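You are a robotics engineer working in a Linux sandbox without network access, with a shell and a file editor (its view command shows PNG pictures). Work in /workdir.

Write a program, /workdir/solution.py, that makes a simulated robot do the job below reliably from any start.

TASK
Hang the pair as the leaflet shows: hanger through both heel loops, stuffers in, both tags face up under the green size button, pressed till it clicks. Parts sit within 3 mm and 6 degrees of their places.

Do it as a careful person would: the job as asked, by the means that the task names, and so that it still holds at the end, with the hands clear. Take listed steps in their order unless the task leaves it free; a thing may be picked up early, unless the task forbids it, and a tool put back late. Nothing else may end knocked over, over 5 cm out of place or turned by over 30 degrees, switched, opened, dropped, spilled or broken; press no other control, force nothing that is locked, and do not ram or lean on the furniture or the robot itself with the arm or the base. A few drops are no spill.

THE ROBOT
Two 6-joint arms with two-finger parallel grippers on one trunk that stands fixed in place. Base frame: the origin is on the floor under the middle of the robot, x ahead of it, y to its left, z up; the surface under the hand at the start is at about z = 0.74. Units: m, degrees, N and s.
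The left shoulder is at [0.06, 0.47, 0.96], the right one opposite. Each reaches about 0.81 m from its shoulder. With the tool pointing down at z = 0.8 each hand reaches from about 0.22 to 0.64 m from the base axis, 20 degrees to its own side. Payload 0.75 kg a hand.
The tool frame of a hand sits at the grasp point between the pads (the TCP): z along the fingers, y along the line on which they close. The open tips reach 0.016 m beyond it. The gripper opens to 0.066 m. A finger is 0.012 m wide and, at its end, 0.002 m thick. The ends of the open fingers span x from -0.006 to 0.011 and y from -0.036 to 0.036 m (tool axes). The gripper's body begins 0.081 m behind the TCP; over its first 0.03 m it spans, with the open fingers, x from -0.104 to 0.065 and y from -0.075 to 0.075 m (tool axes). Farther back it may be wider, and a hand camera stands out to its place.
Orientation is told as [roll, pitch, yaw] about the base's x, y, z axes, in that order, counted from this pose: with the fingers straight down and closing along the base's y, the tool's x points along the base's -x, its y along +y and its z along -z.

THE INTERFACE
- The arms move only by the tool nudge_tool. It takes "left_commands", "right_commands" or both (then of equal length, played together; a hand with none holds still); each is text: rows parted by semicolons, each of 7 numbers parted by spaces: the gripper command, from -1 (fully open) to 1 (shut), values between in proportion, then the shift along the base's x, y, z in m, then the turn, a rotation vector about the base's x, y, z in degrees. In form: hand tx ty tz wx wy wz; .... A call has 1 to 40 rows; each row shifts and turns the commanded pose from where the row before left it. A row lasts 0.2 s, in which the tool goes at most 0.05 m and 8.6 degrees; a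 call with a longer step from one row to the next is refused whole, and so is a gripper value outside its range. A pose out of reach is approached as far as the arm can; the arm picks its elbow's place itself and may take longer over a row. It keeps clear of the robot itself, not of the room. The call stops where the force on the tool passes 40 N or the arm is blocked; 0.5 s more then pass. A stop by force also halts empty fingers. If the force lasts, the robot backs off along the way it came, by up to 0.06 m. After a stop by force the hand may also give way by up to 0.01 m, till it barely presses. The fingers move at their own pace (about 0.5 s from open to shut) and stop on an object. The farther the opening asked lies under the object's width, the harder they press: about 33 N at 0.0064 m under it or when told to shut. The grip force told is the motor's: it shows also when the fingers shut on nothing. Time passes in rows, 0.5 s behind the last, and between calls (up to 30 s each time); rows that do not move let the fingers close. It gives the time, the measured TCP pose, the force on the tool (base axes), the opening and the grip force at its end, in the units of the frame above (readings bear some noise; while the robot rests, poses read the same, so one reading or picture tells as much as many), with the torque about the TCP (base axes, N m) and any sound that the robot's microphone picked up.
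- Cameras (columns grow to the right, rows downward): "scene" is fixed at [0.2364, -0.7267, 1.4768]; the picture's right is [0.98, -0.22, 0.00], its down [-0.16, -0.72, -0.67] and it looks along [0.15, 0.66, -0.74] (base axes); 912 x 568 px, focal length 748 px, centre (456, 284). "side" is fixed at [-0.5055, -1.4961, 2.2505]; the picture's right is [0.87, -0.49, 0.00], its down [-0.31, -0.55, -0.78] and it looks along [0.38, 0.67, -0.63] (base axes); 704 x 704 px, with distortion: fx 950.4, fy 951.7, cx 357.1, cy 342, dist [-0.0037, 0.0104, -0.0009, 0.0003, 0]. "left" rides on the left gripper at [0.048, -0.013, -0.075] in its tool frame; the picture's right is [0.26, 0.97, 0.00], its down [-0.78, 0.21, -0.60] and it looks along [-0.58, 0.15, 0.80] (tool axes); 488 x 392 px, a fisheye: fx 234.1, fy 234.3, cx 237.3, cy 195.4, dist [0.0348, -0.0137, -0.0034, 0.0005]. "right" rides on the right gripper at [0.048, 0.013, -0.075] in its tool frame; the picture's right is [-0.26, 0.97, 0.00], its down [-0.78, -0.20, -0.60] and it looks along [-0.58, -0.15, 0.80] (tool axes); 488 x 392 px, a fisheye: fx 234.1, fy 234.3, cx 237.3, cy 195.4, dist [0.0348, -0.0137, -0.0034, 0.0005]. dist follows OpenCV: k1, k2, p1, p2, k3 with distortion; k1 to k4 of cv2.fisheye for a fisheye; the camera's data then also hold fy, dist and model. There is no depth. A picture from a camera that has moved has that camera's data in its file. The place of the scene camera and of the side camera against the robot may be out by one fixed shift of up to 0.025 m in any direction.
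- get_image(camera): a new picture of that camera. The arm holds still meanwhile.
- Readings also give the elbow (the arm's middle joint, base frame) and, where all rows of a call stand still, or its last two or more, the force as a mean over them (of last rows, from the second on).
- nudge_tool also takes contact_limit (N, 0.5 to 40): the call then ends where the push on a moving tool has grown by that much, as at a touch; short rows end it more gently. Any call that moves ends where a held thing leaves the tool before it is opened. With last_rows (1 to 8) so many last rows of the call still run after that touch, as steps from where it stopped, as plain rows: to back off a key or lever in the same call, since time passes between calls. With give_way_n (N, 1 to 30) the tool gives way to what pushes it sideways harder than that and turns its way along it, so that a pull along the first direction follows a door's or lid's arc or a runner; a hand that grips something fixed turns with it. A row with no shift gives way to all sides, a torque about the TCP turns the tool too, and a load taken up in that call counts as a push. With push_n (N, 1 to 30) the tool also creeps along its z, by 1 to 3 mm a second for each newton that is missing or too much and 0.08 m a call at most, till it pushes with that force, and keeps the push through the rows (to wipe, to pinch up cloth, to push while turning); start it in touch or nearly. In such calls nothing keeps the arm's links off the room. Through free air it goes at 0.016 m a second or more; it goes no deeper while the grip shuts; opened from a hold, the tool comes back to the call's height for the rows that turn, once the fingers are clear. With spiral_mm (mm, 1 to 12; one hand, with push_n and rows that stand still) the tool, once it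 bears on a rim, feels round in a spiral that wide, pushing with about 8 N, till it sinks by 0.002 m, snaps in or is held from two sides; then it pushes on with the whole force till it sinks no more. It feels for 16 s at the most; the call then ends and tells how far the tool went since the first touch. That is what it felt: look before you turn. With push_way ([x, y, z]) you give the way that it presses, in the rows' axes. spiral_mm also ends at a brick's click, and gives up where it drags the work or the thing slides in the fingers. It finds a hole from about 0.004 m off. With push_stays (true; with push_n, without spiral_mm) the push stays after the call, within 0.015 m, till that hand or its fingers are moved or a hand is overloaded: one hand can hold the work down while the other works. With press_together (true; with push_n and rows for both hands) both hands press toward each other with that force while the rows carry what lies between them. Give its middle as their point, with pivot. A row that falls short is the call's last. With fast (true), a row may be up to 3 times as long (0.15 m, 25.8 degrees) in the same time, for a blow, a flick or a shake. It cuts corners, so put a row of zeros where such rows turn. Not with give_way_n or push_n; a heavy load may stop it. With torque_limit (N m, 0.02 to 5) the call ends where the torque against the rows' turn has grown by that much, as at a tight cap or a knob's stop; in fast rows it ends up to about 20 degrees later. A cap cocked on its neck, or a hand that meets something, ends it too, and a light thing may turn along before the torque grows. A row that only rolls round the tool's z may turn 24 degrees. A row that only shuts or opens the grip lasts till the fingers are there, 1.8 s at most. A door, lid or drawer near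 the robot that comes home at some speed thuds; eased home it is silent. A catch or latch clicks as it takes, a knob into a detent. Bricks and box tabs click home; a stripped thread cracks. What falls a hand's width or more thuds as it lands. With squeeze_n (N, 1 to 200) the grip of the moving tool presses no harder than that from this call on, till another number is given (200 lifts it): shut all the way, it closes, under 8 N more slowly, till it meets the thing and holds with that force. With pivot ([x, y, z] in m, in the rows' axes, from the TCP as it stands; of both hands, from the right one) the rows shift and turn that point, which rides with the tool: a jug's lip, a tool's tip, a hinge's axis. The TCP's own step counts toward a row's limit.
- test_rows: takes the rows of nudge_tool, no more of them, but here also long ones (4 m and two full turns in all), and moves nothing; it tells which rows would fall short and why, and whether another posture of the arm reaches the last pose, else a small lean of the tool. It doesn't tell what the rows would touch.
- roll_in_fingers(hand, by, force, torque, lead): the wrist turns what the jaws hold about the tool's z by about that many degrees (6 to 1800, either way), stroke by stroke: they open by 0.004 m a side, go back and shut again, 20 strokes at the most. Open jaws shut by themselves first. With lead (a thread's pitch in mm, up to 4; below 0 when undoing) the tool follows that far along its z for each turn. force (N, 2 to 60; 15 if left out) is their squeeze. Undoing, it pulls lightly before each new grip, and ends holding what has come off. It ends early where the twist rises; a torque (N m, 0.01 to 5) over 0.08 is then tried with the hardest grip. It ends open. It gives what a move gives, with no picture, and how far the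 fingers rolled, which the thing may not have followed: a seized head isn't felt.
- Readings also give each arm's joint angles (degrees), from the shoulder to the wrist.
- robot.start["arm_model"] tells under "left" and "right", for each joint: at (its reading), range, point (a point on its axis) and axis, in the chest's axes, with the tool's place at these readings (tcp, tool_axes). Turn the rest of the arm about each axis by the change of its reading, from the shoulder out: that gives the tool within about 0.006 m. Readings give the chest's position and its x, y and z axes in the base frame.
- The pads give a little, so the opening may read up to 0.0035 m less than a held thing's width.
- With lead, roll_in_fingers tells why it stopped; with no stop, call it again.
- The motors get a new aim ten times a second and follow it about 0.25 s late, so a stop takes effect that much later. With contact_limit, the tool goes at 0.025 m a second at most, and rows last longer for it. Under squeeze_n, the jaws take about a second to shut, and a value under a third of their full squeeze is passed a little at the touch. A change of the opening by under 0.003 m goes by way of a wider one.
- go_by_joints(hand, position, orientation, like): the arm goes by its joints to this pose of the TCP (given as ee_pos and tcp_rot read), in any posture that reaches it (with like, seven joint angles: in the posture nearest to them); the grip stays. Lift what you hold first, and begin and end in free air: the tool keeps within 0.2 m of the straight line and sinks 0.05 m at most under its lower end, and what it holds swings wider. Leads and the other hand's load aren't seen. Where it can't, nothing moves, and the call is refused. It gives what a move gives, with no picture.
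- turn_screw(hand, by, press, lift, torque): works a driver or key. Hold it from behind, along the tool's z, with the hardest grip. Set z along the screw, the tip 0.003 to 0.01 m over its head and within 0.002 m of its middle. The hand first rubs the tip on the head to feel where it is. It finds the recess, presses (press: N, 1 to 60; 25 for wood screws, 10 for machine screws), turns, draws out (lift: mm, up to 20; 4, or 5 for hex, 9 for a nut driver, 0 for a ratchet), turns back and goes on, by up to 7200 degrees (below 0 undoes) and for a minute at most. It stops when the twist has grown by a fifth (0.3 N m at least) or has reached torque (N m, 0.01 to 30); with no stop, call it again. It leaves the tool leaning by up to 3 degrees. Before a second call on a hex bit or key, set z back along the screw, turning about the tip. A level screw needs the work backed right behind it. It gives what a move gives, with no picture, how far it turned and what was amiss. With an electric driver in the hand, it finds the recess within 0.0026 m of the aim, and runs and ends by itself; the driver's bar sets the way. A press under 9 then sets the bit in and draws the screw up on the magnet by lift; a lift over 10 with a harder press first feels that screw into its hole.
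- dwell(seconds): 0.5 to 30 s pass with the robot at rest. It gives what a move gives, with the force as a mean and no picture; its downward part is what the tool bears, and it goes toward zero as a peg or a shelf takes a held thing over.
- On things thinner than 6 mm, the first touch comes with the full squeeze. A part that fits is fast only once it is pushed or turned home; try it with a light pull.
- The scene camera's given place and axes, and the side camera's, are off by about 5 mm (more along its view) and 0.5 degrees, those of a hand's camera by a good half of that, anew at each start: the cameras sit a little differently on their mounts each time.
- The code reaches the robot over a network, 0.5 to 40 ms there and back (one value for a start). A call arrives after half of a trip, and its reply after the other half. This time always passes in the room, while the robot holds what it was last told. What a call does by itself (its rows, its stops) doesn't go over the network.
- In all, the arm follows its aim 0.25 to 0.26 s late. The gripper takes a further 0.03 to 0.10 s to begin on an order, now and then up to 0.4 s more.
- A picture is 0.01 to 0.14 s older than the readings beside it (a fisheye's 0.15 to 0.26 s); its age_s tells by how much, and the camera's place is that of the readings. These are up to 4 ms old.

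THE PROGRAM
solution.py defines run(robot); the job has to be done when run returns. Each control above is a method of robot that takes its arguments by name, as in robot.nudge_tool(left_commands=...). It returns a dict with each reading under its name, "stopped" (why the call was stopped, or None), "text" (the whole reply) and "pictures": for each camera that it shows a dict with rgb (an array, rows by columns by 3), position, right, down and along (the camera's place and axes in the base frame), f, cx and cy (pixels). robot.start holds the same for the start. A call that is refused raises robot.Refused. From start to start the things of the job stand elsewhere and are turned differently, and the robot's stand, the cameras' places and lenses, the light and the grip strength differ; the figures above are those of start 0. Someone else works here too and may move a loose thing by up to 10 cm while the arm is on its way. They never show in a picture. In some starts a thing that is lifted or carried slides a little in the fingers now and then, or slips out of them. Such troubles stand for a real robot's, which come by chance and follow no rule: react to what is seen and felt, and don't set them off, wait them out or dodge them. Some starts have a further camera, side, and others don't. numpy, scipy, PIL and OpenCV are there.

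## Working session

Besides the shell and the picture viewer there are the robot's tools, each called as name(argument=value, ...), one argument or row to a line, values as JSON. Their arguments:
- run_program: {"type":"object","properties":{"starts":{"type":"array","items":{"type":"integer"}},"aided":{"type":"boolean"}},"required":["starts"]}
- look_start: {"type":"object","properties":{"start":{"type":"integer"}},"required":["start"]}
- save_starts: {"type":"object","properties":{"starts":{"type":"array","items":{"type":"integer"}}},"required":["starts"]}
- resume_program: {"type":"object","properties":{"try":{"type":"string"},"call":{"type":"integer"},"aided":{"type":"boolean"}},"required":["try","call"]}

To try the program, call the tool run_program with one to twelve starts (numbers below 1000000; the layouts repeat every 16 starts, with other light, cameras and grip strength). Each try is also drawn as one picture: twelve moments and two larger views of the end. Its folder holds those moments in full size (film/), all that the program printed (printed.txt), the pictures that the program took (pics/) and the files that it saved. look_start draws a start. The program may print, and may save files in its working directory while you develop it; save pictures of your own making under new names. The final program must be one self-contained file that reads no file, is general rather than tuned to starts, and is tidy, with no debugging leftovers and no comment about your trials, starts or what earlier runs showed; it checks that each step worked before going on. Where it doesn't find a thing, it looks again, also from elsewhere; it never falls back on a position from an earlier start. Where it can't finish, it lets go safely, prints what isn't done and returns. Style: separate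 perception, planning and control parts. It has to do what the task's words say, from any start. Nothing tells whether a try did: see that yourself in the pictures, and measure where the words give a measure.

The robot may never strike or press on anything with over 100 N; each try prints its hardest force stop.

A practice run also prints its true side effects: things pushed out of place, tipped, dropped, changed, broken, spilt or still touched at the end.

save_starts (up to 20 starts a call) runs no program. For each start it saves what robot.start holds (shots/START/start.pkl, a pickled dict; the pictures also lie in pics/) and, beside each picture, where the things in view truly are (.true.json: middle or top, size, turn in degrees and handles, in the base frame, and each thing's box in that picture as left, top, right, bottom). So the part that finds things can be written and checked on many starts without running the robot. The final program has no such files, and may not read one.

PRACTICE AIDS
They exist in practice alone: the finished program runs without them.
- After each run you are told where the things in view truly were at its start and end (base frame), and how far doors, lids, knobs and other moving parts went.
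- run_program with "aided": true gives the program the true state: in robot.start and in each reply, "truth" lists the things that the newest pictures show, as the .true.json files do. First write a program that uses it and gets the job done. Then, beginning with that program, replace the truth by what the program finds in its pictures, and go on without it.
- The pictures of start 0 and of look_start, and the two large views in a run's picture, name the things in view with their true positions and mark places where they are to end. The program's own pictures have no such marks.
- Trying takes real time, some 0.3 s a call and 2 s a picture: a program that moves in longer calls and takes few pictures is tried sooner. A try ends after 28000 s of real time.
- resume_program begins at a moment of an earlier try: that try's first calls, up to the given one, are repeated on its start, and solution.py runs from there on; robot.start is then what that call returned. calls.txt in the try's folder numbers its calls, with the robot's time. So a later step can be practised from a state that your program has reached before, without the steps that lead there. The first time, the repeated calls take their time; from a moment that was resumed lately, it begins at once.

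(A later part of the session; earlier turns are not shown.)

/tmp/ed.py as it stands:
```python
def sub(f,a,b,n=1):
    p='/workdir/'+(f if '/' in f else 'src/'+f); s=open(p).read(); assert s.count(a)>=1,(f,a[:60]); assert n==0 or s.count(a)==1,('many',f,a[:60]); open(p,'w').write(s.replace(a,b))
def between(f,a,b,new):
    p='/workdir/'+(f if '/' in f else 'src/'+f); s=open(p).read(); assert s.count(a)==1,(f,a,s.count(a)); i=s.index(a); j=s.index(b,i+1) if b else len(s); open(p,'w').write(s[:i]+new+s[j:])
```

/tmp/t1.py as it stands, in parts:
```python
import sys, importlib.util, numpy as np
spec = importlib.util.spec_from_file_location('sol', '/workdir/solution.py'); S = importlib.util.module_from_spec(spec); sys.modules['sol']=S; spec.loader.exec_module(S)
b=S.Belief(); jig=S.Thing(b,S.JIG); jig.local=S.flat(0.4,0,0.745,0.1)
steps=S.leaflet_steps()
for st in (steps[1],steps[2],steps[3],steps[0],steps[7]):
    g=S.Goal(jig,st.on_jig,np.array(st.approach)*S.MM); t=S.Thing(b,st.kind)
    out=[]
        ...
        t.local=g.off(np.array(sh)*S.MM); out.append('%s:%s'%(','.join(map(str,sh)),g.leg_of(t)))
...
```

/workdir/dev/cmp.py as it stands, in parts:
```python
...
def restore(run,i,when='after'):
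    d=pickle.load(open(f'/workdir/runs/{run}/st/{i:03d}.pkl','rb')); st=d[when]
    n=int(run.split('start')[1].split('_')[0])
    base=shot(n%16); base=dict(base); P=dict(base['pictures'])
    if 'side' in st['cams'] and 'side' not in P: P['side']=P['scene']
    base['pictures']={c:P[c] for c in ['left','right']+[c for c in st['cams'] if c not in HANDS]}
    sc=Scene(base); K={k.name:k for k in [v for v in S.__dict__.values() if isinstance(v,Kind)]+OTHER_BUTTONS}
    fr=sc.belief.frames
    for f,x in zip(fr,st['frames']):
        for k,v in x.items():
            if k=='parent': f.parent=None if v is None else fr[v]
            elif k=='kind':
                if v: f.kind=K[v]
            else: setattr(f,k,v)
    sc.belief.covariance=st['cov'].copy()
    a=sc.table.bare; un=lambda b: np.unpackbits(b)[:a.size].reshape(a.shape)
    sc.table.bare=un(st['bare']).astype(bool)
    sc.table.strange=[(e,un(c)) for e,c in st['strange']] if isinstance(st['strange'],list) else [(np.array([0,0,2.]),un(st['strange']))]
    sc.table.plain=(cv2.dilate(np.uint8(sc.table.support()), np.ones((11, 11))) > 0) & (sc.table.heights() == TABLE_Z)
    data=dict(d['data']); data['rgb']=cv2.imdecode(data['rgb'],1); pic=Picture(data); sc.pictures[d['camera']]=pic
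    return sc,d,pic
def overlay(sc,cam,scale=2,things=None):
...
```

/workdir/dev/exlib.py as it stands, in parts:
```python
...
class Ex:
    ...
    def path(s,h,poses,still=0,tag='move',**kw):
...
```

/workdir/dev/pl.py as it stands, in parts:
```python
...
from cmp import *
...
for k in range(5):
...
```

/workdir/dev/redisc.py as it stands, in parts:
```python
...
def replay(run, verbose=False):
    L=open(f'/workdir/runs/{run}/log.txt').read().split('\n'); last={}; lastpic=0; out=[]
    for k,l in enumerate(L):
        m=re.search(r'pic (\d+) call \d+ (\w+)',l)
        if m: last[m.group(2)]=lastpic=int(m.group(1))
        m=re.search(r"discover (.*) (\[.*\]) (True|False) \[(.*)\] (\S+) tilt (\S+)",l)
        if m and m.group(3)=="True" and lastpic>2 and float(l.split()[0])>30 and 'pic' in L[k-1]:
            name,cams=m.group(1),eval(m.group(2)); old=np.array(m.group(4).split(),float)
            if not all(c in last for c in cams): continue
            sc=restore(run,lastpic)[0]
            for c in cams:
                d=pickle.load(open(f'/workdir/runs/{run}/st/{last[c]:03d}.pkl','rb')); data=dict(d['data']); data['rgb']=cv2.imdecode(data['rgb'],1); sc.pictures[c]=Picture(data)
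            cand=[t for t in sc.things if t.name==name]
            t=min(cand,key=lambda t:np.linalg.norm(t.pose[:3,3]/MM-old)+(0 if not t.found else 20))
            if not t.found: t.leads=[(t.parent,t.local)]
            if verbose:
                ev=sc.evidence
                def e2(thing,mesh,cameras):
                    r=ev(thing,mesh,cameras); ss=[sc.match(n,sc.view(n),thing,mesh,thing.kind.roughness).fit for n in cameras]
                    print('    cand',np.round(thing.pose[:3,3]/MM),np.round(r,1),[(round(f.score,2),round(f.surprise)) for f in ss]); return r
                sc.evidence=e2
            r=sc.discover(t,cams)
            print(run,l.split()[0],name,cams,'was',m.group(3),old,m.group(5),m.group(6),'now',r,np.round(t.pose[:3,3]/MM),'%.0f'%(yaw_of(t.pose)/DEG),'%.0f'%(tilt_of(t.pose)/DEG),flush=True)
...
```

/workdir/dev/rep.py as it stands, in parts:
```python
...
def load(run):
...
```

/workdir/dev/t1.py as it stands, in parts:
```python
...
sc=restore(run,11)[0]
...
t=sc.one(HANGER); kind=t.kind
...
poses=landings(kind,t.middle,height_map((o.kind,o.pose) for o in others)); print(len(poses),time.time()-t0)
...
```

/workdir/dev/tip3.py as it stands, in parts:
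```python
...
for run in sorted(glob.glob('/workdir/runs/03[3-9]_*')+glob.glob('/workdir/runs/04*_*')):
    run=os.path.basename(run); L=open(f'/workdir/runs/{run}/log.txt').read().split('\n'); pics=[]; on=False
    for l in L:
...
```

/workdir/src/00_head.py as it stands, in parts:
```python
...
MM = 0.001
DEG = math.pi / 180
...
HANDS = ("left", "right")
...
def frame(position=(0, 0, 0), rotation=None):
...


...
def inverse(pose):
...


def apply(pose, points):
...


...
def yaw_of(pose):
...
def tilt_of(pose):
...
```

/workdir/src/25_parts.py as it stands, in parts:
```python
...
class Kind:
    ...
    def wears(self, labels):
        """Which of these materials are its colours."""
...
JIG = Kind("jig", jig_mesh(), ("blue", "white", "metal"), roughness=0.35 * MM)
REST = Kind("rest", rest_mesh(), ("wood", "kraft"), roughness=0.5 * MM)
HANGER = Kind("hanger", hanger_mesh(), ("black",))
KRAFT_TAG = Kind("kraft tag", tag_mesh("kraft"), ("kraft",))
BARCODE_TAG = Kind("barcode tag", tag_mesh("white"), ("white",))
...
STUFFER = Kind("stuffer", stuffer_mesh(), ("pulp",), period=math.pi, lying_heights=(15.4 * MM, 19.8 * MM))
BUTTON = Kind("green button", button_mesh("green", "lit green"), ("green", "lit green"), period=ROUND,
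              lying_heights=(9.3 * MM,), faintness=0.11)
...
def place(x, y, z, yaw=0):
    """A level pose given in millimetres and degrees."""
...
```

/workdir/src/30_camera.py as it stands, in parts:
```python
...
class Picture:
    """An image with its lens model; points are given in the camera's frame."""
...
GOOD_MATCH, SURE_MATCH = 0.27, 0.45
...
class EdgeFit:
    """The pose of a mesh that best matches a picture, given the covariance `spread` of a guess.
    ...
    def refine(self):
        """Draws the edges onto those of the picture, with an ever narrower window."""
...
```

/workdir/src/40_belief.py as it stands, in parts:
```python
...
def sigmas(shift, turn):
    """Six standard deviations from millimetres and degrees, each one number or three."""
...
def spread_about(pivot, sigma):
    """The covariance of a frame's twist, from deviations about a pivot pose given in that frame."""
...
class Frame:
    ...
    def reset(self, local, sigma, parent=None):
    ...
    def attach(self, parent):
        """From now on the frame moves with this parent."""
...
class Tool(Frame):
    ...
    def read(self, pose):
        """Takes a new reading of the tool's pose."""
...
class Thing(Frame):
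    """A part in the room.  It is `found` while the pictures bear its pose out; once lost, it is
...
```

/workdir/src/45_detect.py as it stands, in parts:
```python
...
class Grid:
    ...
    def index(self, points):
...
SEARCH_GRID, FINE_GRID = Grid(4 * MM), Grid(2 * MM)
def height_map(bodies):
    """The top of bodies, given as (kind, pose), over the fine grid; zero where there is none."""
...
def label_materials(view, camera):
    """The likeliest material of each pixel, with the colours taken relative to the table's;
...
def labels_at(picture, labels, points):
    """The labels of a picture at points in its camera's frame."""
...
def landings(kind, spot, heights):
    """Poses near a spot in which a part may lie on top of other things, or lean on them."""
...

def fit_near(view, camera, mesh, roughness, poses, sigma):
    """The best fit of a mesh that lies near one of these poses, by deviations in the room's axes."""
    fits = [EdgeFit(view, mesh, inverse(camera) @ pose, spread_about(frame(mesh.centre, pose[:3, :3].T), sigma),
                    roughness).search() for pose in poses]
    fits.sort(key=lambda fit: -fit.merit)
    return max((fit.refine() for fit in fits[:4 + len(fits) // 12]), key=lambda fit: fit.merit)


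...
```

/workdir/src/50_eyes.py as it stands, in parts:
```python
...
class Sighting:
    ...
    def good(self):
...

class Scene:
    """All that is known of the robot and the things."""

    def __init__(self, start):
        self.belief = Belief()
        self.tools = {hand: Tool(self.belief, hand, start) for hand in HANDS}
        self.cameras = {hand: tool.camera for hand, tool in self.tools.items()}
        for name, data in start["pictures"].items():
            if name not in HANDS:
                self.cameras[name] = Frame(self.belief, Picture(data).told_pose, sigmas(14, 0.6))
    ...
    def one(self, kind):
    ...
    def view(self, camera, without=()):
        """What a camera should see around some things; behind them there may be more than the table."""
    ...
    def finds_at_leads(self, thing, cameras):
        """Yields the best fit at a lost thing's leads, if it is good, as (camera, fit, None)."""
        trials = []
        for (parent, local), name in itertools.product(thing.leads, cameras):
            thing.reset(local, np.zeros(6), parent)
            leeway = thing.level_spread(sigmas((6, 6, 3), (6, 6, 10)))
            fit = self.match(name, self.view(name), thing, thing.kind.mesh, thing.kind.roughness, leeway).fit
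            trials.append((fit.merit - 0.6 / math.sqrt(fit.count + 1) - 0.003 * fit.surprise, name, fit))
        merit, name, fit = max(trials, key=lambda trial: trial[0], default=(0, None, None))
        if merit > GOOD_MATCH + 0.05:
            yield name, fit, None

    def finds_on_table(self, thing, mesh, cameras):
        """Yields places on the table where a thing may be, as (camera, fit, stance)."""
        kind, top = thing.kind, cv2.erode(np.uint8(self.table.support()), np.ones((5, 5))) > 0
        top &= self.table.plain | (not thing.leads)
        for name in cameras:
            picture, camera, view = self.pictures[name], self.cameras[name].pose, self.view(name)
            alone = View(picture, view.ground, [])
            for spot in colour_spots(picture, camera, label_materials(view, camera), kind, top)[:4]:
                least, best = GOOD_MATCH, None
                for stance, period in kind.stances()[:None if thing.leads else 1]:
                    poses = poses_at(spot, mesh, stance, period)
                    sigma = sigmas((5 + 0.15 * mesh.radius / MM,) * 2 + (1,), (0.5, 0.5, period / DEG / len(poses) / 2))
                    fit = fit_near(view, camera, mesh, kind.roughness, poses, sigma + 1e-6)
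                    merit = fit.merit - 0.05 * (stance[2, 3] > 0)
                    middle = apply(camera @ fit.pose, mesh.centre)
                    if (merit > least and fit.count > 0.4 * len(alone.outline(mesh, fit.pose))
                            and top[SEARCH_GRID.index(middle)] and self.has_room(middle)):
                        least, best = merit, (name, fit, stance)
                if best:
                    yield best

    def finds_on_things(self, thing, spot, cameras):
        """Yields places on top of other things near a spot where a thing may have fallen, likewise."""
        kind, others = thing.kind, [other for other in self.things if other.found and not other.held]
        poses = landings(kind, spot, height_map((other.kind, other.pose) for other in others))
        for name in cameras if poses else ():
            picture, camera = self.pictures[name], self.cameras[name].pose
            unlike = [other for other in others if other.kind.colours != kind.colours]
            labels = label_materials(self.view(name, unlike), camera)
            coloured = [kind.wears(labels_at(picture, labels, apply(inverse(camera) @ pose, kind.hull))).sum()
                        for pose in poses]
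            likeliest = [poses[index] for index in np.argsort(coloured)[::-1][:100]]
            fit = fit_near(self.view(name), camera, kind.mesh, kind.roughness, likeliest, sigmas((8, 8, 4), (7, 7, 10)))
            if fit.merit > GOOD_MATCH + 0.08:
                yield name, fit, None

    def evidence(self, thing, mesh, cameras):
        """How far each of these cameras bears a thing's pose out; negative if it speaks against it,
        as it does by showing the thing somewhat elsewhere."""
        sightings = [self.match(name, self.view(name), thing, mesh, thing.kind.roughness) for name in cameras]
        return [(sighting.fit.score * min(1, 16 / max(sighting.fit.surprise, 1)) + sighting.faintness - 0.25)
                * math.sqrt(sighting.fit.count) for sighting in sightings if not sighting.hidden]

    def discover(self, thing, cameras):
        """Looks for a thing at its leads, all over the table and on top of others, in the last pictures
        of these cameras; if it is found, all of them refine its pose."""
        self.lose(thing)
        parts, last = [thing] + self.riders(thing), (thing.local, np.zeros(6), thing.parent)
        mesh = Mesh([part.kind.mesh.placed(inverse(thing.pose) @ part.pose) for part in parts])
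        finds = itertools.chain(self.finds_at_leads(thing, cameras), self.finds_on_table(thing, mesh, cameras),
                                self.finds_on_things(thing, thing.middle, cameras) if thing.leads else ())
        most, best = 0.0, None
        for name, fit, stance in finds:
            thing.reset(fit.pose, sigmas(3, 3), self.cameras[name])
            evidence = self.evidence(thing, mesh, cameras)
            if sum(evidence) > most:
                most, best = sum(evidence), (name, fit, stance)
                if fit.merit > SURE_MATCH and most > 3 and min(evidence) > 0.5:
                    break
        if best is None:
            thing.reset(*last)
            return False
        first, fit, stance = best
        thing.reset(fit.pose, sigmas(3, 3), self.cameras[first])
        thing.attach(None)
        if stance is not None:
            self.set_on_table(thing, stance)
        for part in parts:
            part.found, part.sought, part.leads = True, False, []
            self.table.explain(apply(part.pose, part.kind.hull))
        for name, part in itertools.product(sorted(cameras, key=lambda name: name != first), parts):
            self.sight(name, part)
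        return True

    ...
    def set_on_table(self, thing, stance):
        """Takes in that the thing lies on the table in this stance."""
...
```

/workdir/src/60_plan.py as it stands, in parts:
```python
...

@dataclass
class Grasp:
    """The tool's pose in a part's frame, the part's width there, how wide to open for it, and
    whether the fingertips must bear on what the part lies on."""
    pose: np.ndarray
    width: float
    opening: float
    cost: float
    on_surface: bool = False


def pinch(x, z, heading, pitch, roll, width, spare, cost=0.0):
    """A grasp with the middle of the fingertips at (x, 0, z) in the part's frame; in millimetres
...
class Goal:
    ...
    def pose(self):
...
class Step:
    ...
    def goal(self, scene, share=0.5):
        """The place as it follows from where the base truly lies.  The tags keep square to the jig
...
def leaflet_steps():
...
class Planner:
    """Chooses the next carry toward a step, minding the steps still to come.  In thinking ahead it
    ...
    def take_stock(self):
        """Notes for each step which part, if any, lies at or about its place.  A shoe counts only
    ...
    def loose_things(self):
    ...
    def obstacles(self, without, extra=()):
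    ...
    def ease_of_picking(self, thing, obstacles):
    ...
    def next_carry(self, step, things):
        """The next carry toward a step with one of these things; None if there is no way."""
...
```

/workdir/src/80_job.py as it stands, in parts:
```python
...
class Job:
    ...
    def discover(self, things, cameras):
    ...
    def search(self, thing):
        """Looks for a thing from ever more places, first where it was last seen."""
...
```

```bash
cd /workdir/dev && sed -n '/^class EdgeFit/,/^def best_fit/p' ../src/30_camera.py; grep -n "GOOD_MATCH *[,=]" ../src/*.py | head -3; cat >> t1.py <<'E'
i=np.argsort(d)[0]
for name in ('right','side'):
    camera=sc.cameras[name].pose
    P=poses[i]
    for k in range(4):
        f=fit_near(sc.view(name),camera,kind.mesh,kind.roughness,[P],sigmas((8,8,4),(7,7,10))); P=camera@f.pose
        print(name,'merit %.2f score %.2f n %d'%(f.merit,f.score,f.count),np.round(apply(P,kind.mesh.centre)/MM),round(yaw_of(P)/DEG),np.round(P[2,:2]/DEG))
    t.reset(f.pose,sigmas(3,3),sc.cameras[name]); print(sc.evidence(t,kind.mesh,['right','scene','side']))
    if name=='right':
        t.found=True; im=overlay(sc,'right',4,[t]); t.found=False
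        cv2.imwrite('/workdir/v/o.png',np.hstack([im[100:900,500:1300],cv2.resize(sc.pictures['right'].rgb,None,fx=4,fy=4,interpolation=cv2.INTER_CUBIC)[100:900,500:1300]])[...,::-1])
E
python t1.py | tail -10
```

```text
class EdgeFit:
    """The pose of a mesh that best matches a picture, given the covariance `spread` of a guess.

    `information` and `pull` are the picture's evidence on the twist from the guess, `score` is
    the mean match of the `count` visible edge points, `surprise` the twist's squared distance."""

    FEWEST = 14

    def __init__(self, view, mesh, guess, spread, roughness, start=np.zeros(6)):
        self.view, self.mesh, self.guess, self.spread = view, mesh, guess, spread
        self.twist, self.score, self.surprise = start, 0.0, 0.0
        self.information, self.pull = np.zeros((6, 6)), np.zeros(6)
        self.pixel = np.linalg.norm(apply(guess, mesh.centre)) / view.picture.focal[0]
        self.slack = roughness / self.pixel
        self.outline = view.outline(mesh, self.pose)
        self.width, self.other_starts = 1.0, []

    @property
    def pose(self):
        return self.guess @ frame(self.twist[:3], rot(self.twist[3:]))

    @property
    def count(self):
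        return len(self.outline)

    @property
    def merit(self):
        """The score, less what few points may score by chance."""
        return self.score - 0.6 / math.sqrt(self.count + 1)

    @property
    def support(self):
        """How far the match of all its points together lies above chance."""
        return (self.score - 0.25) * math.sqrt(self.count)

    def _blurs(self, spread):
        """The main twists of a covariance, and how many pixels the edges move with each."""
        values, vectors = np.linalg.eigh(spread)
        root = vectors * np.sqrt(np.maximum(values, 0))
        _, pixels, ways = np.linalg.svd(self.outline.gradient(self.pose) @ root, full_matrices=False)
        return ways @ root.T, pixels / math.sqrt(self.count)

    def search(self):
        """Slides the outline over the picture to where it matches best, and notes from where
        else to start for the twists that no sliding makes up for."""
        if self.count < self.FEWEST:
            return self
        self.width = np.linalg.norm(self._blurs(self.spread)[1])
        if self.width < 1.5:
            return self
        middle = self.outline.points.mean(axis=0)
        pixels = self.view.picture.project(apply(self.pose, middle + 1e-5 * np.eye(4, 3, -1)))
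        slope = (pixels[1:] - pixels[0]).T / 1e-5 @ lever(middle)[:3]
        scatter = slope @ self.spread @ slope.T + np.eye(2)
        gain = self.spread @ slope.T @ np.linalg.inv(scatter)
        twists, blurs = self._blurs(self.spread - gain @ slope @ self.spread)
        self.width = np.linalg.norm(blurs)
        self.other_starts = [times * twist for times in (1.2, -1.2, 2.4, -2.4)
                             for twist, blur in zip(twists[:2], blurs) if abs(times) * blur > 3.5]
        reach = 3 * math.sqrt(np.linalg.eigvalsh(scatter)[1])
        coarse = 2 if reach > 14 and self.mesh.radius / self.pixel > 28 else 1
        reach = int(min(reach / coarse + 1, 45))
        scores = cv2.GaussianBlur(self.outline.shift_scores(reach, coarse), (0, 0),
                                  float(np.clip(0.4 * self.width / coarse, 0.5, 2.0)))
        shifts = coarse * (np.argwhere(np.ones_like(scores))[:, ::-1] - reach)
        merit = scores.ravel() * np.exp(-0.02 * np.sum((shifts @ np.linalg.inv(scatter)) * shifts, axis=1))
        self.twist, self.score = self.twist + gain @ shifts[np.argmax(merit)], merit.max()
        return self

    def refine(self):
        """Draws the edges onto those of the picture, with an ever narrower window."""
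        narrowest = max(1.0, self.slack)
        width = float(np.clip(1.3 * self.width, 1.6 * narrowest, 8.0))
        while self.count >= self.FEWEST:
            if np.abs(self.outline.moved(self.pose)).mean() > 1.5:
                self.outline = self.view.outline(self.mesh, self.pose)
                if self.count < self.FEWEST:
                    break
            self.outline.scan(int(2 * width + 3))
            for _ in range(2):
                self._step(width)
            if width == narrowest:
                self.score = self.outline.matches(self.pose, width)[1].mean()
                self.surprise = self.twist @ np.linalg.solve(self.spread, self.twist)
                return self
            width = max(narrowest, width / 1.5)
        self.score = 0.0
        return self

    def _step(self, width):
        """One Gauss-Newton step.  Each kind of edge may be biased, as blur and glare shift it."""
        gaps, weights = self.outline.matches(self.pose, width)
        gradient = self.outline.gradient(self.pose)
        low, high = self.outline.pairs.T
        kinds = np.minimum(low, high) * len(MATERIAL) + np.maximum(low, high)
        biases = (kinds[:, None] == np.unique(kinds)) * np.sign(high - low)[:, None]
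        columns = np.c_[gradient, biases * math.hypot(0.25, 0.5 * self.slack)]
        weighted = columns.T * (weights / (0.8 * width) ** 2)
        normal, pull = weighted @ columns, weighted @ (gaps + gradient @ self.twist)
        hidden = normal[:6, 6:] @ np.linalg.inv(normal[6:, 6:] + np.eye(len(pull) - 6))
        self.information = normal[:6, :6] - hidden @ normal[6:, :6]
        self.pull = pull[:6] - hidden @ pull[6:]
        self.twist = self.spread @ np.linalg.solve(np.eye(6) + self.information @ self.spread, self.pull)


def best_fit(view, mesh, guess, spread, roughness):
../src/30_camera.py:204:GOOD_MATCH, SURE_MATCH = 0.27, 0.45
../src/50_eyes.py:214:        found = best.support > 2 and best.merit > max(GOOD_MATCH, to_beat + 0.12)
../src/50_eyes.py:241:                least, best = GOOD_MATCH, None
right merit 0.26 score 0.30 n 256 [274.  87. 762.] 25 [4. 2.]
right merit 0.27 score 0.31 n 244 [274.  87. 762.] 26 [3. 3.]
right merit 0.26 score 0.30 n 246 [274.  87. 762.] 25 [4. 3.]
right merit 0.27 score 0.31 n 241 [274.  87. 762.] 26 [3. 2.]
[np.float64(0.7994553402589126), np.float64(1.5268223109514134)]
side merit 0.32 score 0.37 n 153 [274.  87. 761.] 25 [ 4. 11.]
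side merit 0.32 score 0.37 n 151 [274.  87. 761.] 25 [ 4. 12.]
side merit 0.30 score 0.35 n 156 [275.  86. 762.] 25 [ 4. 12.]
side merit 0.32 score 0.37 n 152 [275.  86. 762.] 25 [ 4. 12.]
[np.float64(1.0686094170181828), np.float64(1.2829595073255307)]
```

View /workdir/v/o.png

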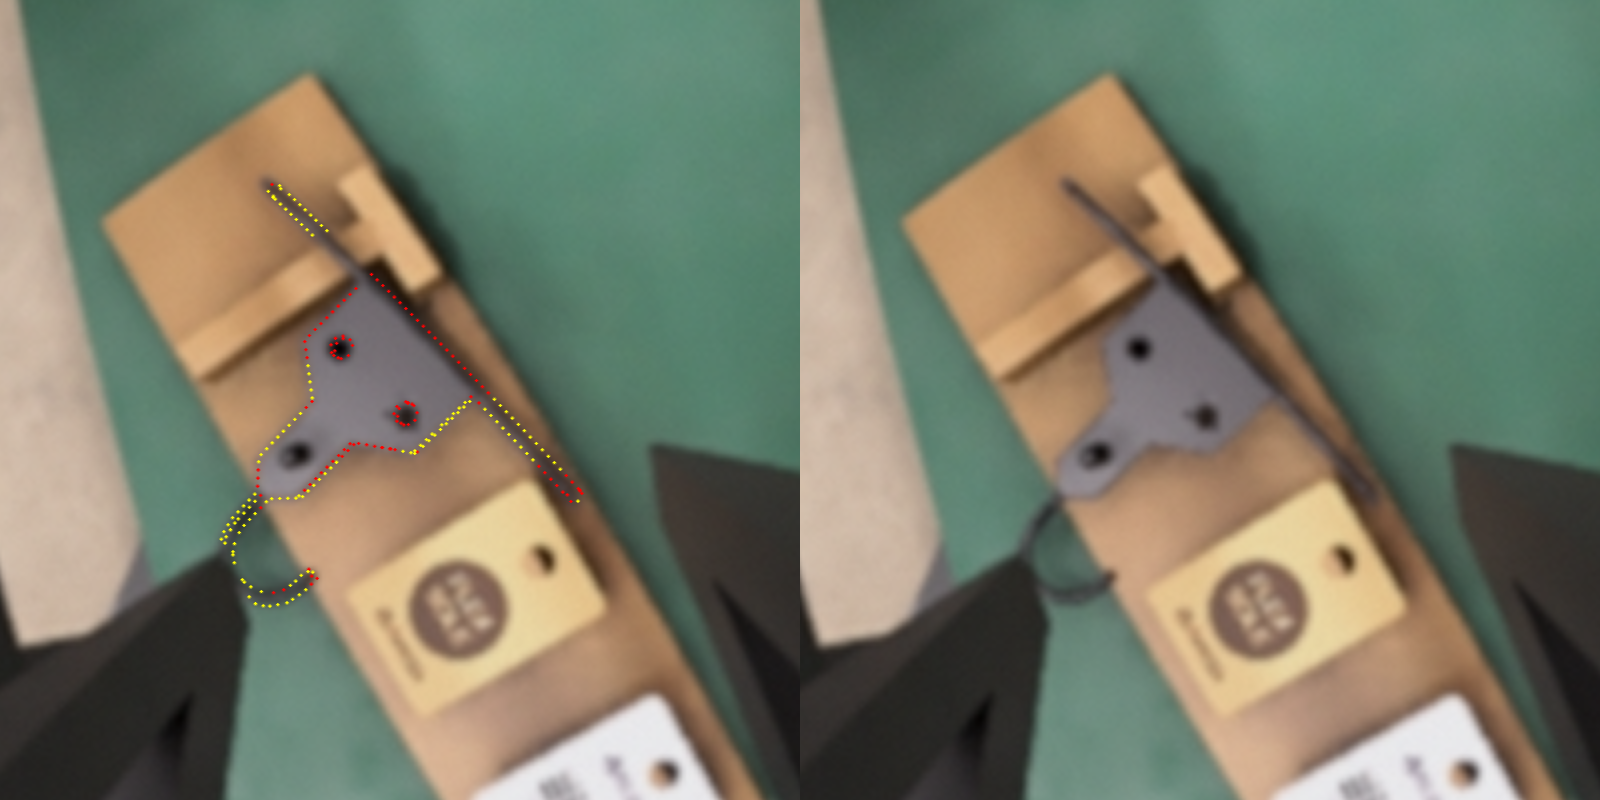

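```bash
cd /workdir && cp -r src bak/src_0900 && cd dev && cat > t2.py <<'E'
# false candidates of finds_on_things: look for a second thing of each kind where there is none
from cmp import *
import re
def fits_near(view, camera, mesh, roughness, poses, sigma):
    fits = [EdgeFit(view, mesh, inverse(camera) @ pose, spread_about(frame(mesh.centre, pose[:3, :3].T), sigma), roughness).search() for pose in poses]
    fits.sort(key=lambda fit: -fit.merit)
    return [fit.refine() for fit in fits[:4 + len(fits) // 12]]
for run in sys.argv[1:]:
    run=os.path.basename(run)
    L=open(f'/workdir/runs/{run}/log.txt').read().split('\n')
    pics=[(int(m.group(1)),m.group(2)) for m in (re.search(r'pic (\d+) call \d+ (\w+)',l) for l in L) if m]
    for upto in (2,len(pics)):
        last={}
        for i,c in pics[:upto]:
            if c not in HANDS: last[c]=i
        sc=restore(run,max(last.values()))[0]
        for c,i in last.items():
            d=pickle.load(open(f'/workdir/runs/{run}/st/{i:03d}.pkl','rb')); data=dict(d['data']); data['rgb']=cv2.imdecode(data['rgb'],1); sc.pictures[c]=Picture(data)
        cams=list(last)
        others=[o for o in sc.things if o.found]; H=height_map((o.kind,o.pose) for o in others)
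        for kind in (HANGER,KRAFT_TAG,BARCODE_TAG,STUFFER,BUTTON):
            t=Thing(sc.belief,kind)
            for base in (REST,JIG):
                poses=landings(kind,sc.one(base).middle,H); out=[]
                for name in cams:
                    picture,camera=sc.pictures[name],sc.cameras[name].pose
                    labels=label_materials(sc.view(name,[o for o in others if o.kind.colours!=kind.colours]),camera)
                    col=[kind.wears(labels_at(picture,labels,apply(inverse(camera)@p,kind.hull))).sum() for p in poses]
                    for f in fits_near(sc.view(name),camera,kind.mesh,kind.roughness,[poses[i] for i in np.argsort(col)[::-1][:100]],sigmas((8,8,4),(7,7,10))):
                        if f.merit>0.25:
                            P=apply(camera@f.pose,kind.hull); sunk=np.mean(H[FINE_GRID.index(P)]-P[:,2]>3*MM)
                            t.reset(f.pose,sigmas(3,3),sc.cameras[name]); ev=sc.evidence(t,kind.mesh,cams)
                            out.append('%s m%.2f sunk%.2f ev%s'%(name,f.merit,sunk,np.round(ev,1)))
                if out: print(run,upto>2,kind.name,base.name,len(out),sorted(set(out),key=lambda s:s.split()[1])[::-1][:3],flush=True)
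E
timeout 560 python t2.py ../runs/040_start106[0-3]
```

```text
040_start1060 False hanger rest 3 ['scene m0.37 sunk0.00 ev[1.  0.3]', 'scene m0.30 sunk0.00 ev[-0.9 -0.5]', 'scene m0.28 sunk0.00 ev[-0.9 -2.1]']
040_start1060 False kraft tag rest 14 ['scene m0.52 sunk0.02 ev[ 1.1 -1.4]', 'scene m0.44 sunk0.00 ev[ 1.6 -1.1]', 'scene m0.42 sunk0.00 ev[ 1.9 -1. ]']
040_start1060 False kraft tag jig 1 ['side m0.36 sunk0.04 ev[-2.   0.9]']
040_start1060 False barcode tag rest 12 ['scene m0.62 sunk0.03 ev[2.2 5.2]', 'scene m0.54 sunk0.41 ev[2.4 0.5]', 'scene m0.49 sunk0.00 ev[3.4 4.7]']
040_start1060 False barcode tag jig 16 ['scene m0.50 sunk0.00 ev[2.5 0.2]', 'scene m0.45 sunk0.00 ev[ 2.2 -0.7]', 'scene m0.44 sunk0.00 ev[2.2 0.2]']
040_start1060 False stuffer rest 15 ['scene m0.41 sunk0.40 ev[ 1.6 -0.3]', 'scene m0.39 sunk0.27 ev[ 1.2 -1. ]', 'scene m0.34 sunk0.21 ev[1.1]']
040_start1060 False stuffer jig 13 ['scene m0.60 sunk0.14 ev[ 1.8 -1.6]', 'scene m0.56 sunk0.12 ev[-1.]', 'scene m0.45 sunk0.00 ev[-1.7]']
040_start1060 False green button jig 5 ['scene m0.28 sunk0.00 ev[ 1.  -0.8]', 'scene m0.28 sunk0.00 ev[ 1.  -0.9]', 'scene m0.26 sunk0.01 ev[ 0.9 -0.1]']
040_start1060 True hanger jig 3 ['scene m0.28 sunk0.06 ev[-2.1]', 'scene m0.26 sunk0.04 ev[ 1.  -1.3]', 'side m0.26 sunk0.00 ev[-0.6  0.3]']
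040_start1060 True kraft tag rest 7 ['scene m0.33 sunk0.11 ev[ 1.1 -1.1]', 'scene m0.32 sunk0.16 ev[ 0.5 -1.3]', 'scene m0.30 sunk0.08 ev[ 1.  -0.9]']
040_start1060 True kraft tag jig 6 ['scene m0.77 sunk0.00 ev[ 3.4 -0.9]', 'scene m0.56 sunk0.01 ev[ 2.2 -2.1]', 'scene m0.47 sunk0.00 ev[ 1.7 -1.9]']
040_start1060 True barcode tag jig 21 ['scene m0.57 sunk0.16 ev[2.9 1. ]', 'scene m0.55 sunk0.00 ev[ 3.6 -0.2]', 'side m0.55 sunk0.14 ev[2.2 4.2]']
040_start1060 True stuffer rest 9 ['scene m0.32 sunk0.23 ev[0.8]', 'side m0.32 sunk0.00 ev[-0.5  1.1]', 'scene m0.32 sunk0.00 ev[1.1]']
040_start1060 True stuffer jig 19 ['scene m0.65 sunk0.31 ev[-0.9]', 'scene m0.63 sunk0.34 ev[-0.9]', 'scene m0.53 sunk0.16 ev[ 1.8 -1. ]']
040_start1060 True green button jig 2 ['side m0.54 sunk0.55 ev[]', 'side m0.44 sunk0.66 ev[]']
040_start1061 False hanger rest 2 ['scene m0.30 sunk0.00 ev[1.2 3.4]', 'scene m0.30 sunk0.02 ev[1.3 3.2]']
040_start1061 False kraft tag rest 5 ['scene m0.53 sunk0.02 ev[ 1.6 -1.6]', 'scene m0.35 sunk0.03 ev[ 1.9 -1.3]', 'scene m0.30 sunk0.00 ev[ 0.4 -0.3]']
040_start1061 False barcode tag rest 11 ['scene m0.66 sunk0.79 ev[2.8 3.2]', 'scene m0.64 sunk0.00 ev[4.8 4.8]', 'scene m0.63 sunk0.01 ev[4.5 3.6]']
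040_start1061 False barcode tag jig 19 ['side m0.45 sunk0.09 ev[-0.8  2.1]', 'side m0.42 sunk0.00 ev[0.6 2.6]', 'side m0.41 sunk0.01 ev[-0.1  2.3]']
040_start1061 False stuffer rest 15 ['scene m0.62 sunk0.10 ev[ 2.6 -0.6]', 'scene m0.47 sunk0.05 ev[ 1.4 -0.9]', 'scene m0.47 sunk0.04 ev[ 2.2 -0. ]']
040_start1061 False stuffer jig 1 ['side m0.38 sunk0.00 ev[-1.1  1.6]']
040_start1061 False green button jig 2 ['scene m0.28 sunk0.00 ev[ 1.  -0.9]', 'scene m0.26 sunk0.00 ev[ 0.9 -0.7]']
040_start1061 True kraft tag rest 3 ['side m0.51 sunk0.00 ev[-0.9  1.7]', 'scene m0.29 sunk0.25 ev[0.3 1.7]', 'scene m0.27 sunk0.16 ev[0.6 0.3]']
040_start1061 True kraft tag jig 7 ['scene m0.68 sunk0.10 ev[-1.5]', 'scene m0.49 sunk0.09 ev[2.4 1.2]', 'scene m0.41 sunk0.09 ev[3.6 0.4]']
040_start1061 True barcode tag jig 23 ['side m0.69 sunk0.10 ev[-1.1]', 'side m0.63 sunk0.07 ev[-1.4]', 'side m0.49 sunk0.19 ev[-0.1  2.7]']
040_start1061 True stuffer rest 19 ['scene m0.57 sunk0.12 ev[ 2.3 -0.6]', 'scene m0.47 sunk0.06 ev[ 1.9 -1.3]', 'scene m0.46 sunk0.09 ev[ 1.9 -1. ]']
040_start1061 True stuffer jig 19 ['scene m0.49 sunk0.17 ev[ 1.8 -1.4]', 'scene m0.46 sunk0.03 ev[ 2.3 -0.3]', 'scene m0.42 sunk0.03 ev[ 2.2 -0.7]']
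040_start1061 True green button jig 2 ['side m0.38 sunk0.15 ev[0.1 0.8]', 'side m0.26 sunk0.22 ev[0.8 1. ]']
040_start1062 False hanger rest 1 ['side m0.46 sunk0.77 ev[2.3 3. ]']
040_start1062 False kraft tag rest 17 ['scene m0.63 sunk0.11 ev[2.9 3.1]', 'side m0.61 sunk0.39 ev[3.3 3.3]', 'side m0.57 sunk0.00 ev[5.3 4.5]']
040_start1062 False barcode tag rest 3 ['scene m0.34 sunk0.11 ev[ 0.2 -0. ]', 'scene m0.27 sunk0.16 ev[ 0.3 -0.2]', 'scene m0.26 sunk0.12 ev[-0.7 -0.3]']
040_start1062 False barcode tag jig 20 ['side m0.46 sunk0.09 ev[0.7 1.6]', 'scene m0.44 sunk0.40 ev[1.9 1.7]', 'side m0.39 sunk0.00 ev[1.  1.7]']
040_start1062 False stuffer rest 2 ['scene m0.29 sunk0.00 ev[0.9 0.1]', 'scene m0.28 sunk0.00 ev[ 0.9 -0.5]']
040_start1062 False stuffer jig 6 ['side m0.44 sunk0.49 ev[1.]', 'scene m0.30 sunk0.00 ev[0.8 0. ]', 'scene m0.29 sunk0.00 ev[1.  0.1]']
040_start1062 False green button rest 6 ['scene m0.30 sunk0.00 ev[ 1.7 -0.3]', 'scene m0.29 sunk0.18 ev[1.2 1.1]', 'scene m0.28 sunk0.34 ev[1.6 0.7]']
040_start1062 True hanger jig 1 ['side m0.28 sunk0.14 ev[-1.2  0.6]']
040_start1062 True kraft tag rest 5 ['scene m0.27 sunk0.00 ev[ 0.7 -1. ]', 'scene m0.27 sunk0.00 ev[ 0.8 -0.9]', 'side m0.26 sunk0.01 ev[0.7 1.2]']
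040_start1062 True barcode tag rest 3 ['scene m0.28 sunk0.00 ev[1.1 0.1]', 'scene m0.26 sunk0.00 ev[ 0.8 -0.1]', 'scene m0.26 sunk0.00 ev[-0.5 -0.7]']
040_start1062 True barcode tag jig 22 ['scene m0.59 sunk0.11 ev[-1.5]', 'scene m0.58 sunk0.10 ev[-1.7]', 'scene m0.49 sunk0.09 ev[-1.4]']
040_start1062 True stuffer rest 16 ['side m0.38 sunk0.09 ev[0.2 1.2]', 'side m0.38 sunk0.00 ev[-1.   1.3]', 'scene m0.35 sunk0.08 ev[ 1.2 -0.8]']
040_start1062 True stuffer jig 15 ['scene m0.39 sunk0.03 ev[ 1.7 -0.5]', 'scene m0.38 sunk0.01 ev[ 1.5 -0.4]', 'side m0.37 sunk0.02 ev[-0.9  1.5]']
040_start1062 True green button jig 3 ['scene m0.36 sunk0.31 ev[1.3 0.3]', 'scene m0.32 sunk0.29 ev[1.  0.6]', 'scene m0.27 sunk0.19 ev[0.6 0.8]']
040_start1063 False kraft tag rest 3 ['scene m0.41 sunk0.45 ev[1.4]', 'scene m0.35 sunk0.40 ev[0.6]', 'scene m0.26 sunk0.39 ev[0.5]']
040_start1063 False kraft tag jig 3 ['scene m0.43 sunk0.00 ev[]', 'scene m0.37 sunk0.00 ev[]', 'scene m0.30 sunk0.00 ev[]']
040_start1063 False barcode tag rest 10 ['scene m0.66 sunk0.67 ev[2.3 2.3]', 'scene m0.65 sunk0.20 ev[2.7 4. ]', 'scene m0.57 sunk0.00 ev[3.7 4.4]']
040_start1063 False barcode tag jig 12 ['scene m0.63 sunk0.05 ev[]', 'side m0.55 sunk0.00 ev[-0.4]', 'scene m0.54 sunk0.00 ev[]']
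040_start1063 False stuffer rest 18 ['scene m0.62 sunk0.39 ev[2.5]', 'scene m0.44 sunk0.21 ev[1.3]', 'scene m0.36 sunk0.01 ev[ 1.5 -1.1]']
040_start1063 False stuffer jig 4 ['scene m0.38 sunk0.04 ev[1.1]', 'scene m0.31 sunk0.05 ev[]', 'scene m0.29 sunk0.12 ev[1.2]']
040_start1063 False green button rest 1 ['side m0.25 sunk0.40 ev[-0.7  0.5]']
040_start1063 False green button jig 4 ['scene m0.29 sunk0.00 ev[1.1]', 'scene m0.28 sunk0.00 ev[1.]', 'scene m0.27 sunk0.01 ev[1.]']
040_start1063 True hanger jig 2 ['scene m0.29 sunk0.00 ev[1.2]', 'scene m0.26 sunk0.00 ev[1.]']
040_start1063 True kraft tag rest 2 ['scene m0.55 sunk0.12 ev[2.2]', 'scene m0.26 sunk0.00 ev[1.3]']
040_start1063 True kraft tag jig 2 ['scene m0.30 sunk0.00 ev[]', 'scene m0.29 sunk0.00 ev[2.4]']
040_start1063 True barcode tag rest 1 ['scene m0.41 sunk0.20 ev[1.2]']
040_start1063 True barcode tag jig 6 ['scene m0.73 sunk0.00 ev[]', 'scene m0.66 sunk0.00 ev[]', 'scene m0.44 sunk0.01 ev[2.3]']
040_start1063 True stuffer rest 24 ['scene m0.51 sunk0.17 ev[2.1]', 'side m0.45 sunk0.00 ev[-0.5  1.5]', 'side m0.44 sunk0.00 ev[-1.4  1.9]']
040_start1063 True stuffer jig 8 ['scene m0.58 sunk0.41 ev[]', 'scene m0.56 sunk0.11 ev[]', 'scene m0.41 sunk0.00 ev[1.7]']
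```

```bash
cd /workdir/dev && grep -n "fit_near" ../src/*.py *.py | head -20; cat > e15.py <<'E'
from ed import *
D='/workdir/src/45_detect.py'; Y='/workdir/src/50_eyes.py'; P='/workdir/src/60_plan.py'
sub(D,'''def fit_near(view, camera, mesh, roughness, poses, sigma):
    """The best fit of a mesh that lies near one of these poses, by deviations in the room's axes."""''',
'''def is_sunk(kind, pose, heights):
    """Whether much of a part would lie within or under the things of a height map."""
    points = apply(pose, kind.hull)
    return np.mean(heights[FINE_GRID.index(points)] > points[:, 2] + 3 * MM) > 0.2


def fits_near(view, camera, mesh, roughness, poses, sigma):
    """The best few fits of a mesh that lies near one of these poses, by deviations in the room's axes."""''')
sub(D,'''    return max((fit.refine() for fit in fits[:4 + len(fits) // 12]), key=lambda fit: fit.merit)''',
'''    return sorted((fit.refine() for fit in fits[:4 + len(fits) // 12]), key=lambda fit: -fit.merit)''')
sub(Y,'''fit = fit_near(view, camera, mesh, kind.roughness, poses, sigma + 1e-6)''','''fit = fits_near(view, camera, mesh, kind.roughness, poses, sigma + 1e-6)[0]''')
sub(Y,'''class Scene:
''','''@dataclass
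class Find:
    """Where a camera may show a lost thing: its stance if it lies on the table, and the evidence
    that it takes to believe in such a place."""
    camera: str
    fit: EdgeFit
    stance: np.ndarray = None
    doubt: float = 0.0


class Scene:
''')
sub(Y,'''"""Yields the best fit at a lost thing's leads, if it is good, as (camera, fit, None)."""''','''"""Yields the best fit at a lost thing's leads, if it is good."""''')
sub(Y,'''        if merit > GOOD_MATCH + 0.05:
            yield name, fit, None''','''        if merit > GOOD_MATCH + 0.05:
            yield Find(name, fit)''')
sub(Y,'''"""Yields places on the table where a thing may be, as (camera, fit, stance)."""''','''"""Yields places on the table where a thing may be."""''')
sub(Y,'''least, best = merit, (name, fit, stance)''','''least, best = merit, Find(name, fit, stance)''')
between(Y,'''        """Yields places on top of other things near''','''    def evidence(''','''        """Yields places on top of other things near a spot where a thing may have fallen."""
        kind, others = thing.kind, [other for other in self.things if other.found and not other.held]
        heights = height_map((other.kind, other.pose) for other in others)
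        poses = landings(kind, spot, heights)
        for name in cameras if poses else ():
            picture, camera = self.pictures[name], self.cameras[name].pose
            unlike = [other for other in others if other.kind.colours != kind.colours]
            labels = label_materials(self.view(name, unlike), camera)
            coloured = [kind.wears(labels_at(picture, labels, apply(inverse(camera) @ pose, kind.hull))).sum()
                        for pose in poses]
            likeliest = [poses[index] for index in np.argsort(coloured)[::-1][:100]]
            fits = fits_near(self.view(name), camera, kind.mesh, kind.roughness, likeliest, sigmas((8, 8, 4), (7, 7, 10)))
            fits = [fit for fit in fits if fit.merit > GOOD_MATCH and not is_sunk(kind, camera @ fit.pose, heights)]
            for fit in sorted(fits, key=lambda fit: -fit.support)[:3]:
                yield Find(name, fit, doubt=1.3)

''')
between(Y,'''        for name, fit, stance in finds:''','''        for part in parts:
            part.found''','''        for find in finds:
            thing.reset(find.fit.pose, sigmas(3, 3), self.cameras[find.camera])
            evidence = self.evidence(thing, mesh, cameras)
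            if sum(evidence) - find.doubt > most:
                most, best = sum(evidence) - find.doubt, find
                if find.fit.merit > SURE_MATCH and most > 3 and min(evidence) > 0.5:
                    break
        if best is None:
            thing.reset(*last)
            return False
        thing.reset(best.fit.pose, sigmas(3, 3), self.cameras[best.camera])
        thing.attach(None)
        if best.stance is not None:
            self.set_on_table(thing, best.stance)
''')
sub(Y,'''key=lambda name: name != first)''','''key=lambda name: name != best.camera)''')
E
cat ed.py; python e15.py && grep -n "finds_on_things" -A18 ../src/50_eyes.py | head -60; awk 'length>120' ../src/*.py
```

```text
../src/45_detect.py:112:def fit_near(view, camera, mesh, roughness, poses, sigma):
../src/50_eyes.py:245:                    fit = fit_near(view, camera, mesh, kind.roughness, poses, sigma + 1e-6)
../src/50_eyes.py:265:            fit = fit_near(self.view(name), camera, kind.mesh, kind.roughness, likeliest, sigmas((8, 8, 4), (7, 7, 10)))
t1.py:21:        f=fit_near(sc.view(name),camera,kind.mesh,kind.roughness,[poses[i]],sigmas((8,8,4),(7,7,10)))
t1.py:29:        f=fit_near(sc.view(name),camera,kind.mesh,kind.roughness,[P],sigmas((8,8,4),(7,7,10))); P=camera@f.pose
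def sub(f,a,b,n=1):
    p='/workdir/'+(f if '/' in f else 'src/'+f); s=open(p).read(); assert s.count(a)>=1,(f,a[:60]); assert n==0 or s.count(a)==1,('many',f,a[:60]); open(p,'w').write(s.replace(a,b))
def between(f,a,b,new):
    p='/workdir/'+(f if '/' in f else 'src/'+f); s=open(p).read(); assert s.count(a)==1,(f,a,s.count(a)); i=s.index(a); j=s.index(b,i+1) if b else len(s); open(p,'w').write(s[:i]+new+s[j:])Traceback (most recent call last):
  File "/workdir/dev/e15.py", line 3, in <module>
    sub(D,'''def fit_near(view, camera, mesh, roughness, poses, sigma):
    ~~~^^^^^^^^^^^^^^^^^^^^^^^^^^^^^^^^^^^^^^^^^^^^^^^^^^^^^^^^^^^^^^^^
        """The best fit of a mesh that lies near one of these poses, by deviations in the room's axes."""''',
        ^^^^^^^^^^^^^^^^^^^^^^^^^^^^^^^^^^^^^^^^^^^^^^^^^^^^^^^^^^^^^^^^^^^^^^^^^^^^^^^^^^^^^^^^^^^^^^^^^^^^^
    ...<6 lines>...
    def fits_near(view, camera, mesh, roughness, poses, sigma):
    ^^^^^^^^^^^^^^^^^^^^^^^^^^^^^^^^^^^^^^^^^^^^^^^^^^^^^^^^^^^
        """The best few fits of a mesh that lies near one of these poses, by deviations in the room's axes."""''')
        ^^^^^^^^^^^^^^^^^^^^^^^^^^^^^^^^^^^^^^^^^^^^^^^^^^^^^^^^^^^^^^^^^^^^^^^^^^^^^^^^^^^^^^^^^^^^^^^^^^^^^^^^^^
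  File "/workdir/dev/ed.py", line 2, in sub
    p='/workdir/'+(f if '/' in f else 'src/'+f); s=open(p).read(); assert s.count(a)>=1,(f,a[:60]); assert n==0 or s.count(a)==1,('many',f,a[:60]); open(p,'w').write(s.replace(a,b))
                                                   ~~~~^^^
FileNotFoundError: [Errno 2] No such file or directory: '/workdir//workdir/src/45_detect.py'
```

```bash
cd /workdir/dev && sed -i "s#D='/workdir/src/45_detect.py'; Y='/workdir/src/50_eyes.py'; P='/workdir/src/60_plan.py'#D='45_detect.py'; Y='50_eyes.py'; P='60_plan.py'#" e15.py && cat >> e15.py <<'E'
sub(Y,'''            fits = fits_near(self.view(name), camera, kind.mesh, kind.roughness, likeliest, sigmas((8, 8, 4), (7, 7, 10)))
''','''            fits = fits_near(self.view(name), camera, kind.mesh, kind.roughness, likeliest, sigma)
''')
sub(Y,'''        poses = landings(kind, spot, heights)
''','''        poses, sigma = landings(kind, spot, heights), sigmas((8, 8, 4), (7, 7, 10))
''')
between(P,'''        tops = cv2.erode(height_map([(thing.kind, thing.pose)])''','''        return None

    def in_the_way''','''        for other in self.loose_things():
            if other is not thing and np.linalg.norm(other.middle - thing.middle) < 0.2 and not lies_over(thing, other):
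                if lies_over(other, thing):
                    return other
                if cost > self.EASY and self.ease_of_picking(thing, self.obstacles([thing, other])) < cost - 6:
                    return other
''')
sub(P,'''def standing_bodies(scene''','''def lies_over(upper, lower):
    """Whether two things overlap as seen from above, with the first on top."""
    above, below = (cv2.erode(height_map([(thing.kind, thing.pose)]), np.ones((3, 3))) for thing in (upper, lower))
    shared = (above > 0) & (below > 0)
    return shared.sum() > 5 and np.mean(above[shared] - below[shared]) > 0


def standing_bodies(scene''')
E
python e15.py; awk 'length>120' ../src/*.py; cat tl.py | head -20; grep -n "def crowding" -A14 ../src/60_plan.py; grep -n "def wrap_discover\|discover" debug.py
```

```text
import sys,time,pickle,json,glob; sys.path.insert(0,'/workdir/dev')
import lib
S=lib.load('98'); globals().update({k:v for k,v in S.__dict__.items() if not k.startswith('__')})
from mont import pics,montage
np.set_printoptions(suppress=True,linewidth=200,precision=2)
def shot(n): return pickle.load(open(f'/workdir/shots/{n}/start.pkl','rb'))
def truth(n):
    T={}
    for f in glob.glob(f'/workdir/shots/{n}/pics/*.true.json'):
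        for t in json.load(open(f))['things']: T[t['name'],tuple(t['centre'])]=t
    return list(T.values())
CEN={'light blue trainer':82.3,'studded hanger':-25.7,'kraft tag':-19.9,'barcode tag':-19.9}
NAME={'left shoe':'light blue trainer','right shoe':'light blue trainer','hanger':'studded hanger','kraft tag':'kraft tag','barcode tag':'barcode tag','stuffer':'pulp stuffer','rest':'tag rest','green button':'green size button','yellow button':'yellow size button','red button':'red size button'}
def tpose(t): return flat(*t['centre'][:2],t['foot_top_z'][0],(t['yaw']+90)*DEG)@flat(-CEN.get(t['name'],0)*MM,0)
def draw(scene,cam,pic,things=None,scale=1.5,crop=None):
    im=cv2.resize(pic.rgb,None,fx=scale,fy=scale,interpolation=cv2.INTER_CUBIC)
    for t in things or scene.things:
        if not t.found: continue
        v=scene.view(cam,pic,[t]); P=inverse(scene.cameras[cam].pose)@t.pose
        try: o=v.outline(t.kind.mesh,P)
628:    def crowding(self, thing):
629-        """The loose neighbour that lies on a thing or makes it hard to pick up, if there is one."""
630-        cost = self.ease_of_picking(thing, self.obstacles([thing]))
631-        for other in self.loose_things():
632-            if other is not thing and np.linalg.norm(other.middle - thing.middle) < 0.2 and not lies_over(thing, other):
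633-                if lies_over(other, thing):
634-                    return other
635-                if cost > self.EASY and self.ease_of_picking(thing, self.obstacles([thing, other])) < cost - 6:
636-                    return other
637-        return None
638-
639-    def in_the_way(self, thing, step):
640-        """A loose thing that lies where the step's part must go, or that it would hem in."""
641-        goal = step.planned_goal(self.scene)
642-        zone, margin = Obstacles(self.zones([step])), (14 if step.kind in SHOES else 4) * MM
87:    @_wrap(Scene, 'discover')
89:        r = old(s, thing, cams); _log('  discover', thing.name, cams, r, np.round(thing.pose[:3, 3] / MM), '%.0f' % (yaw_of(thing.pose) / DEG), 'tilt %.0f' % (tilt_of(thing.pose) / DEG)); return r
```

```bash
cd /workdir/dev && python pl.py 041_start2009 152 kraft_tag; cat > t3.py <<'E'
from cmp import *
run='041_start2003'
for cams in ((('right',9),('scene',10),('side',11)),(('scene',12),('side',13))):
    sc=restore(run,cams[-1][1])[0]
    for c,i in cams:
        d=pickle.load(open(f'/workdir/runs/{run}/st/{i:03d}.pkl','rb')); data=dict(d['data']); data['rgb']=cv2.imdecode(data['rgb'],1); sc.pictures[c]=Picture(data)
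    t=sc.one(HANGER); t.leads=[(t.parent,t.local)]; t0=time.time()
    print(sc.discover(t,[c for c,_ in cams]),np.round(t.middle/MM),yaw_of(t.pose)/DEG,tilt_of(t.pose)/DEG,time.time()-t0)
    if t.found:
        steps=leaflet_steps(); pl=Planner(sc,steps); pl.take_stock(); c=pl.next_carry(steps[0],[t]); print(c and (c.thing.name,c.tool.hand,c.cost,c.goal.base))
E
python t3.py; grep -l TESTDROP ../runs/*/log.txt | wc -l; grep -l TESTDROP ../runs/*/log.txt | cut -d/ -f3 | tr '\n' ' '
```

```text
kraft tag left final tip [-36.   0.   3.] w 40.0 lean pick 10 put 10 cost 13.8 from [395. 101. 764.] 1 to [409. -43. 814.] 0 2.2s
True [275.  86. 762.] 25.46890207632662 11.041851436942759 8.430594682693481
('hanger', 'right', np.float64(1.561878492286606), <sol.Thing object at 0x7f3b202317f0>)
True [303.  43. 750.] 13.403173827510406 5.683520295849826 5.7626214027404785
('kraft tag', 'left', np.float64(3.959620465305479), None)
26
029_start30 029_start31 029_start32 029_start33 031_start40 031_start41 031_start42 031_start43 031_start44 031_start45 031_start46 031_start47 032_start45 032_start48 032_start49 032_start50 032_start51 032_start52 032_start53 032_start54 041_start2000 041_start2001 041_start2003 041_start2006 041_start2009 041_start2012 
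```

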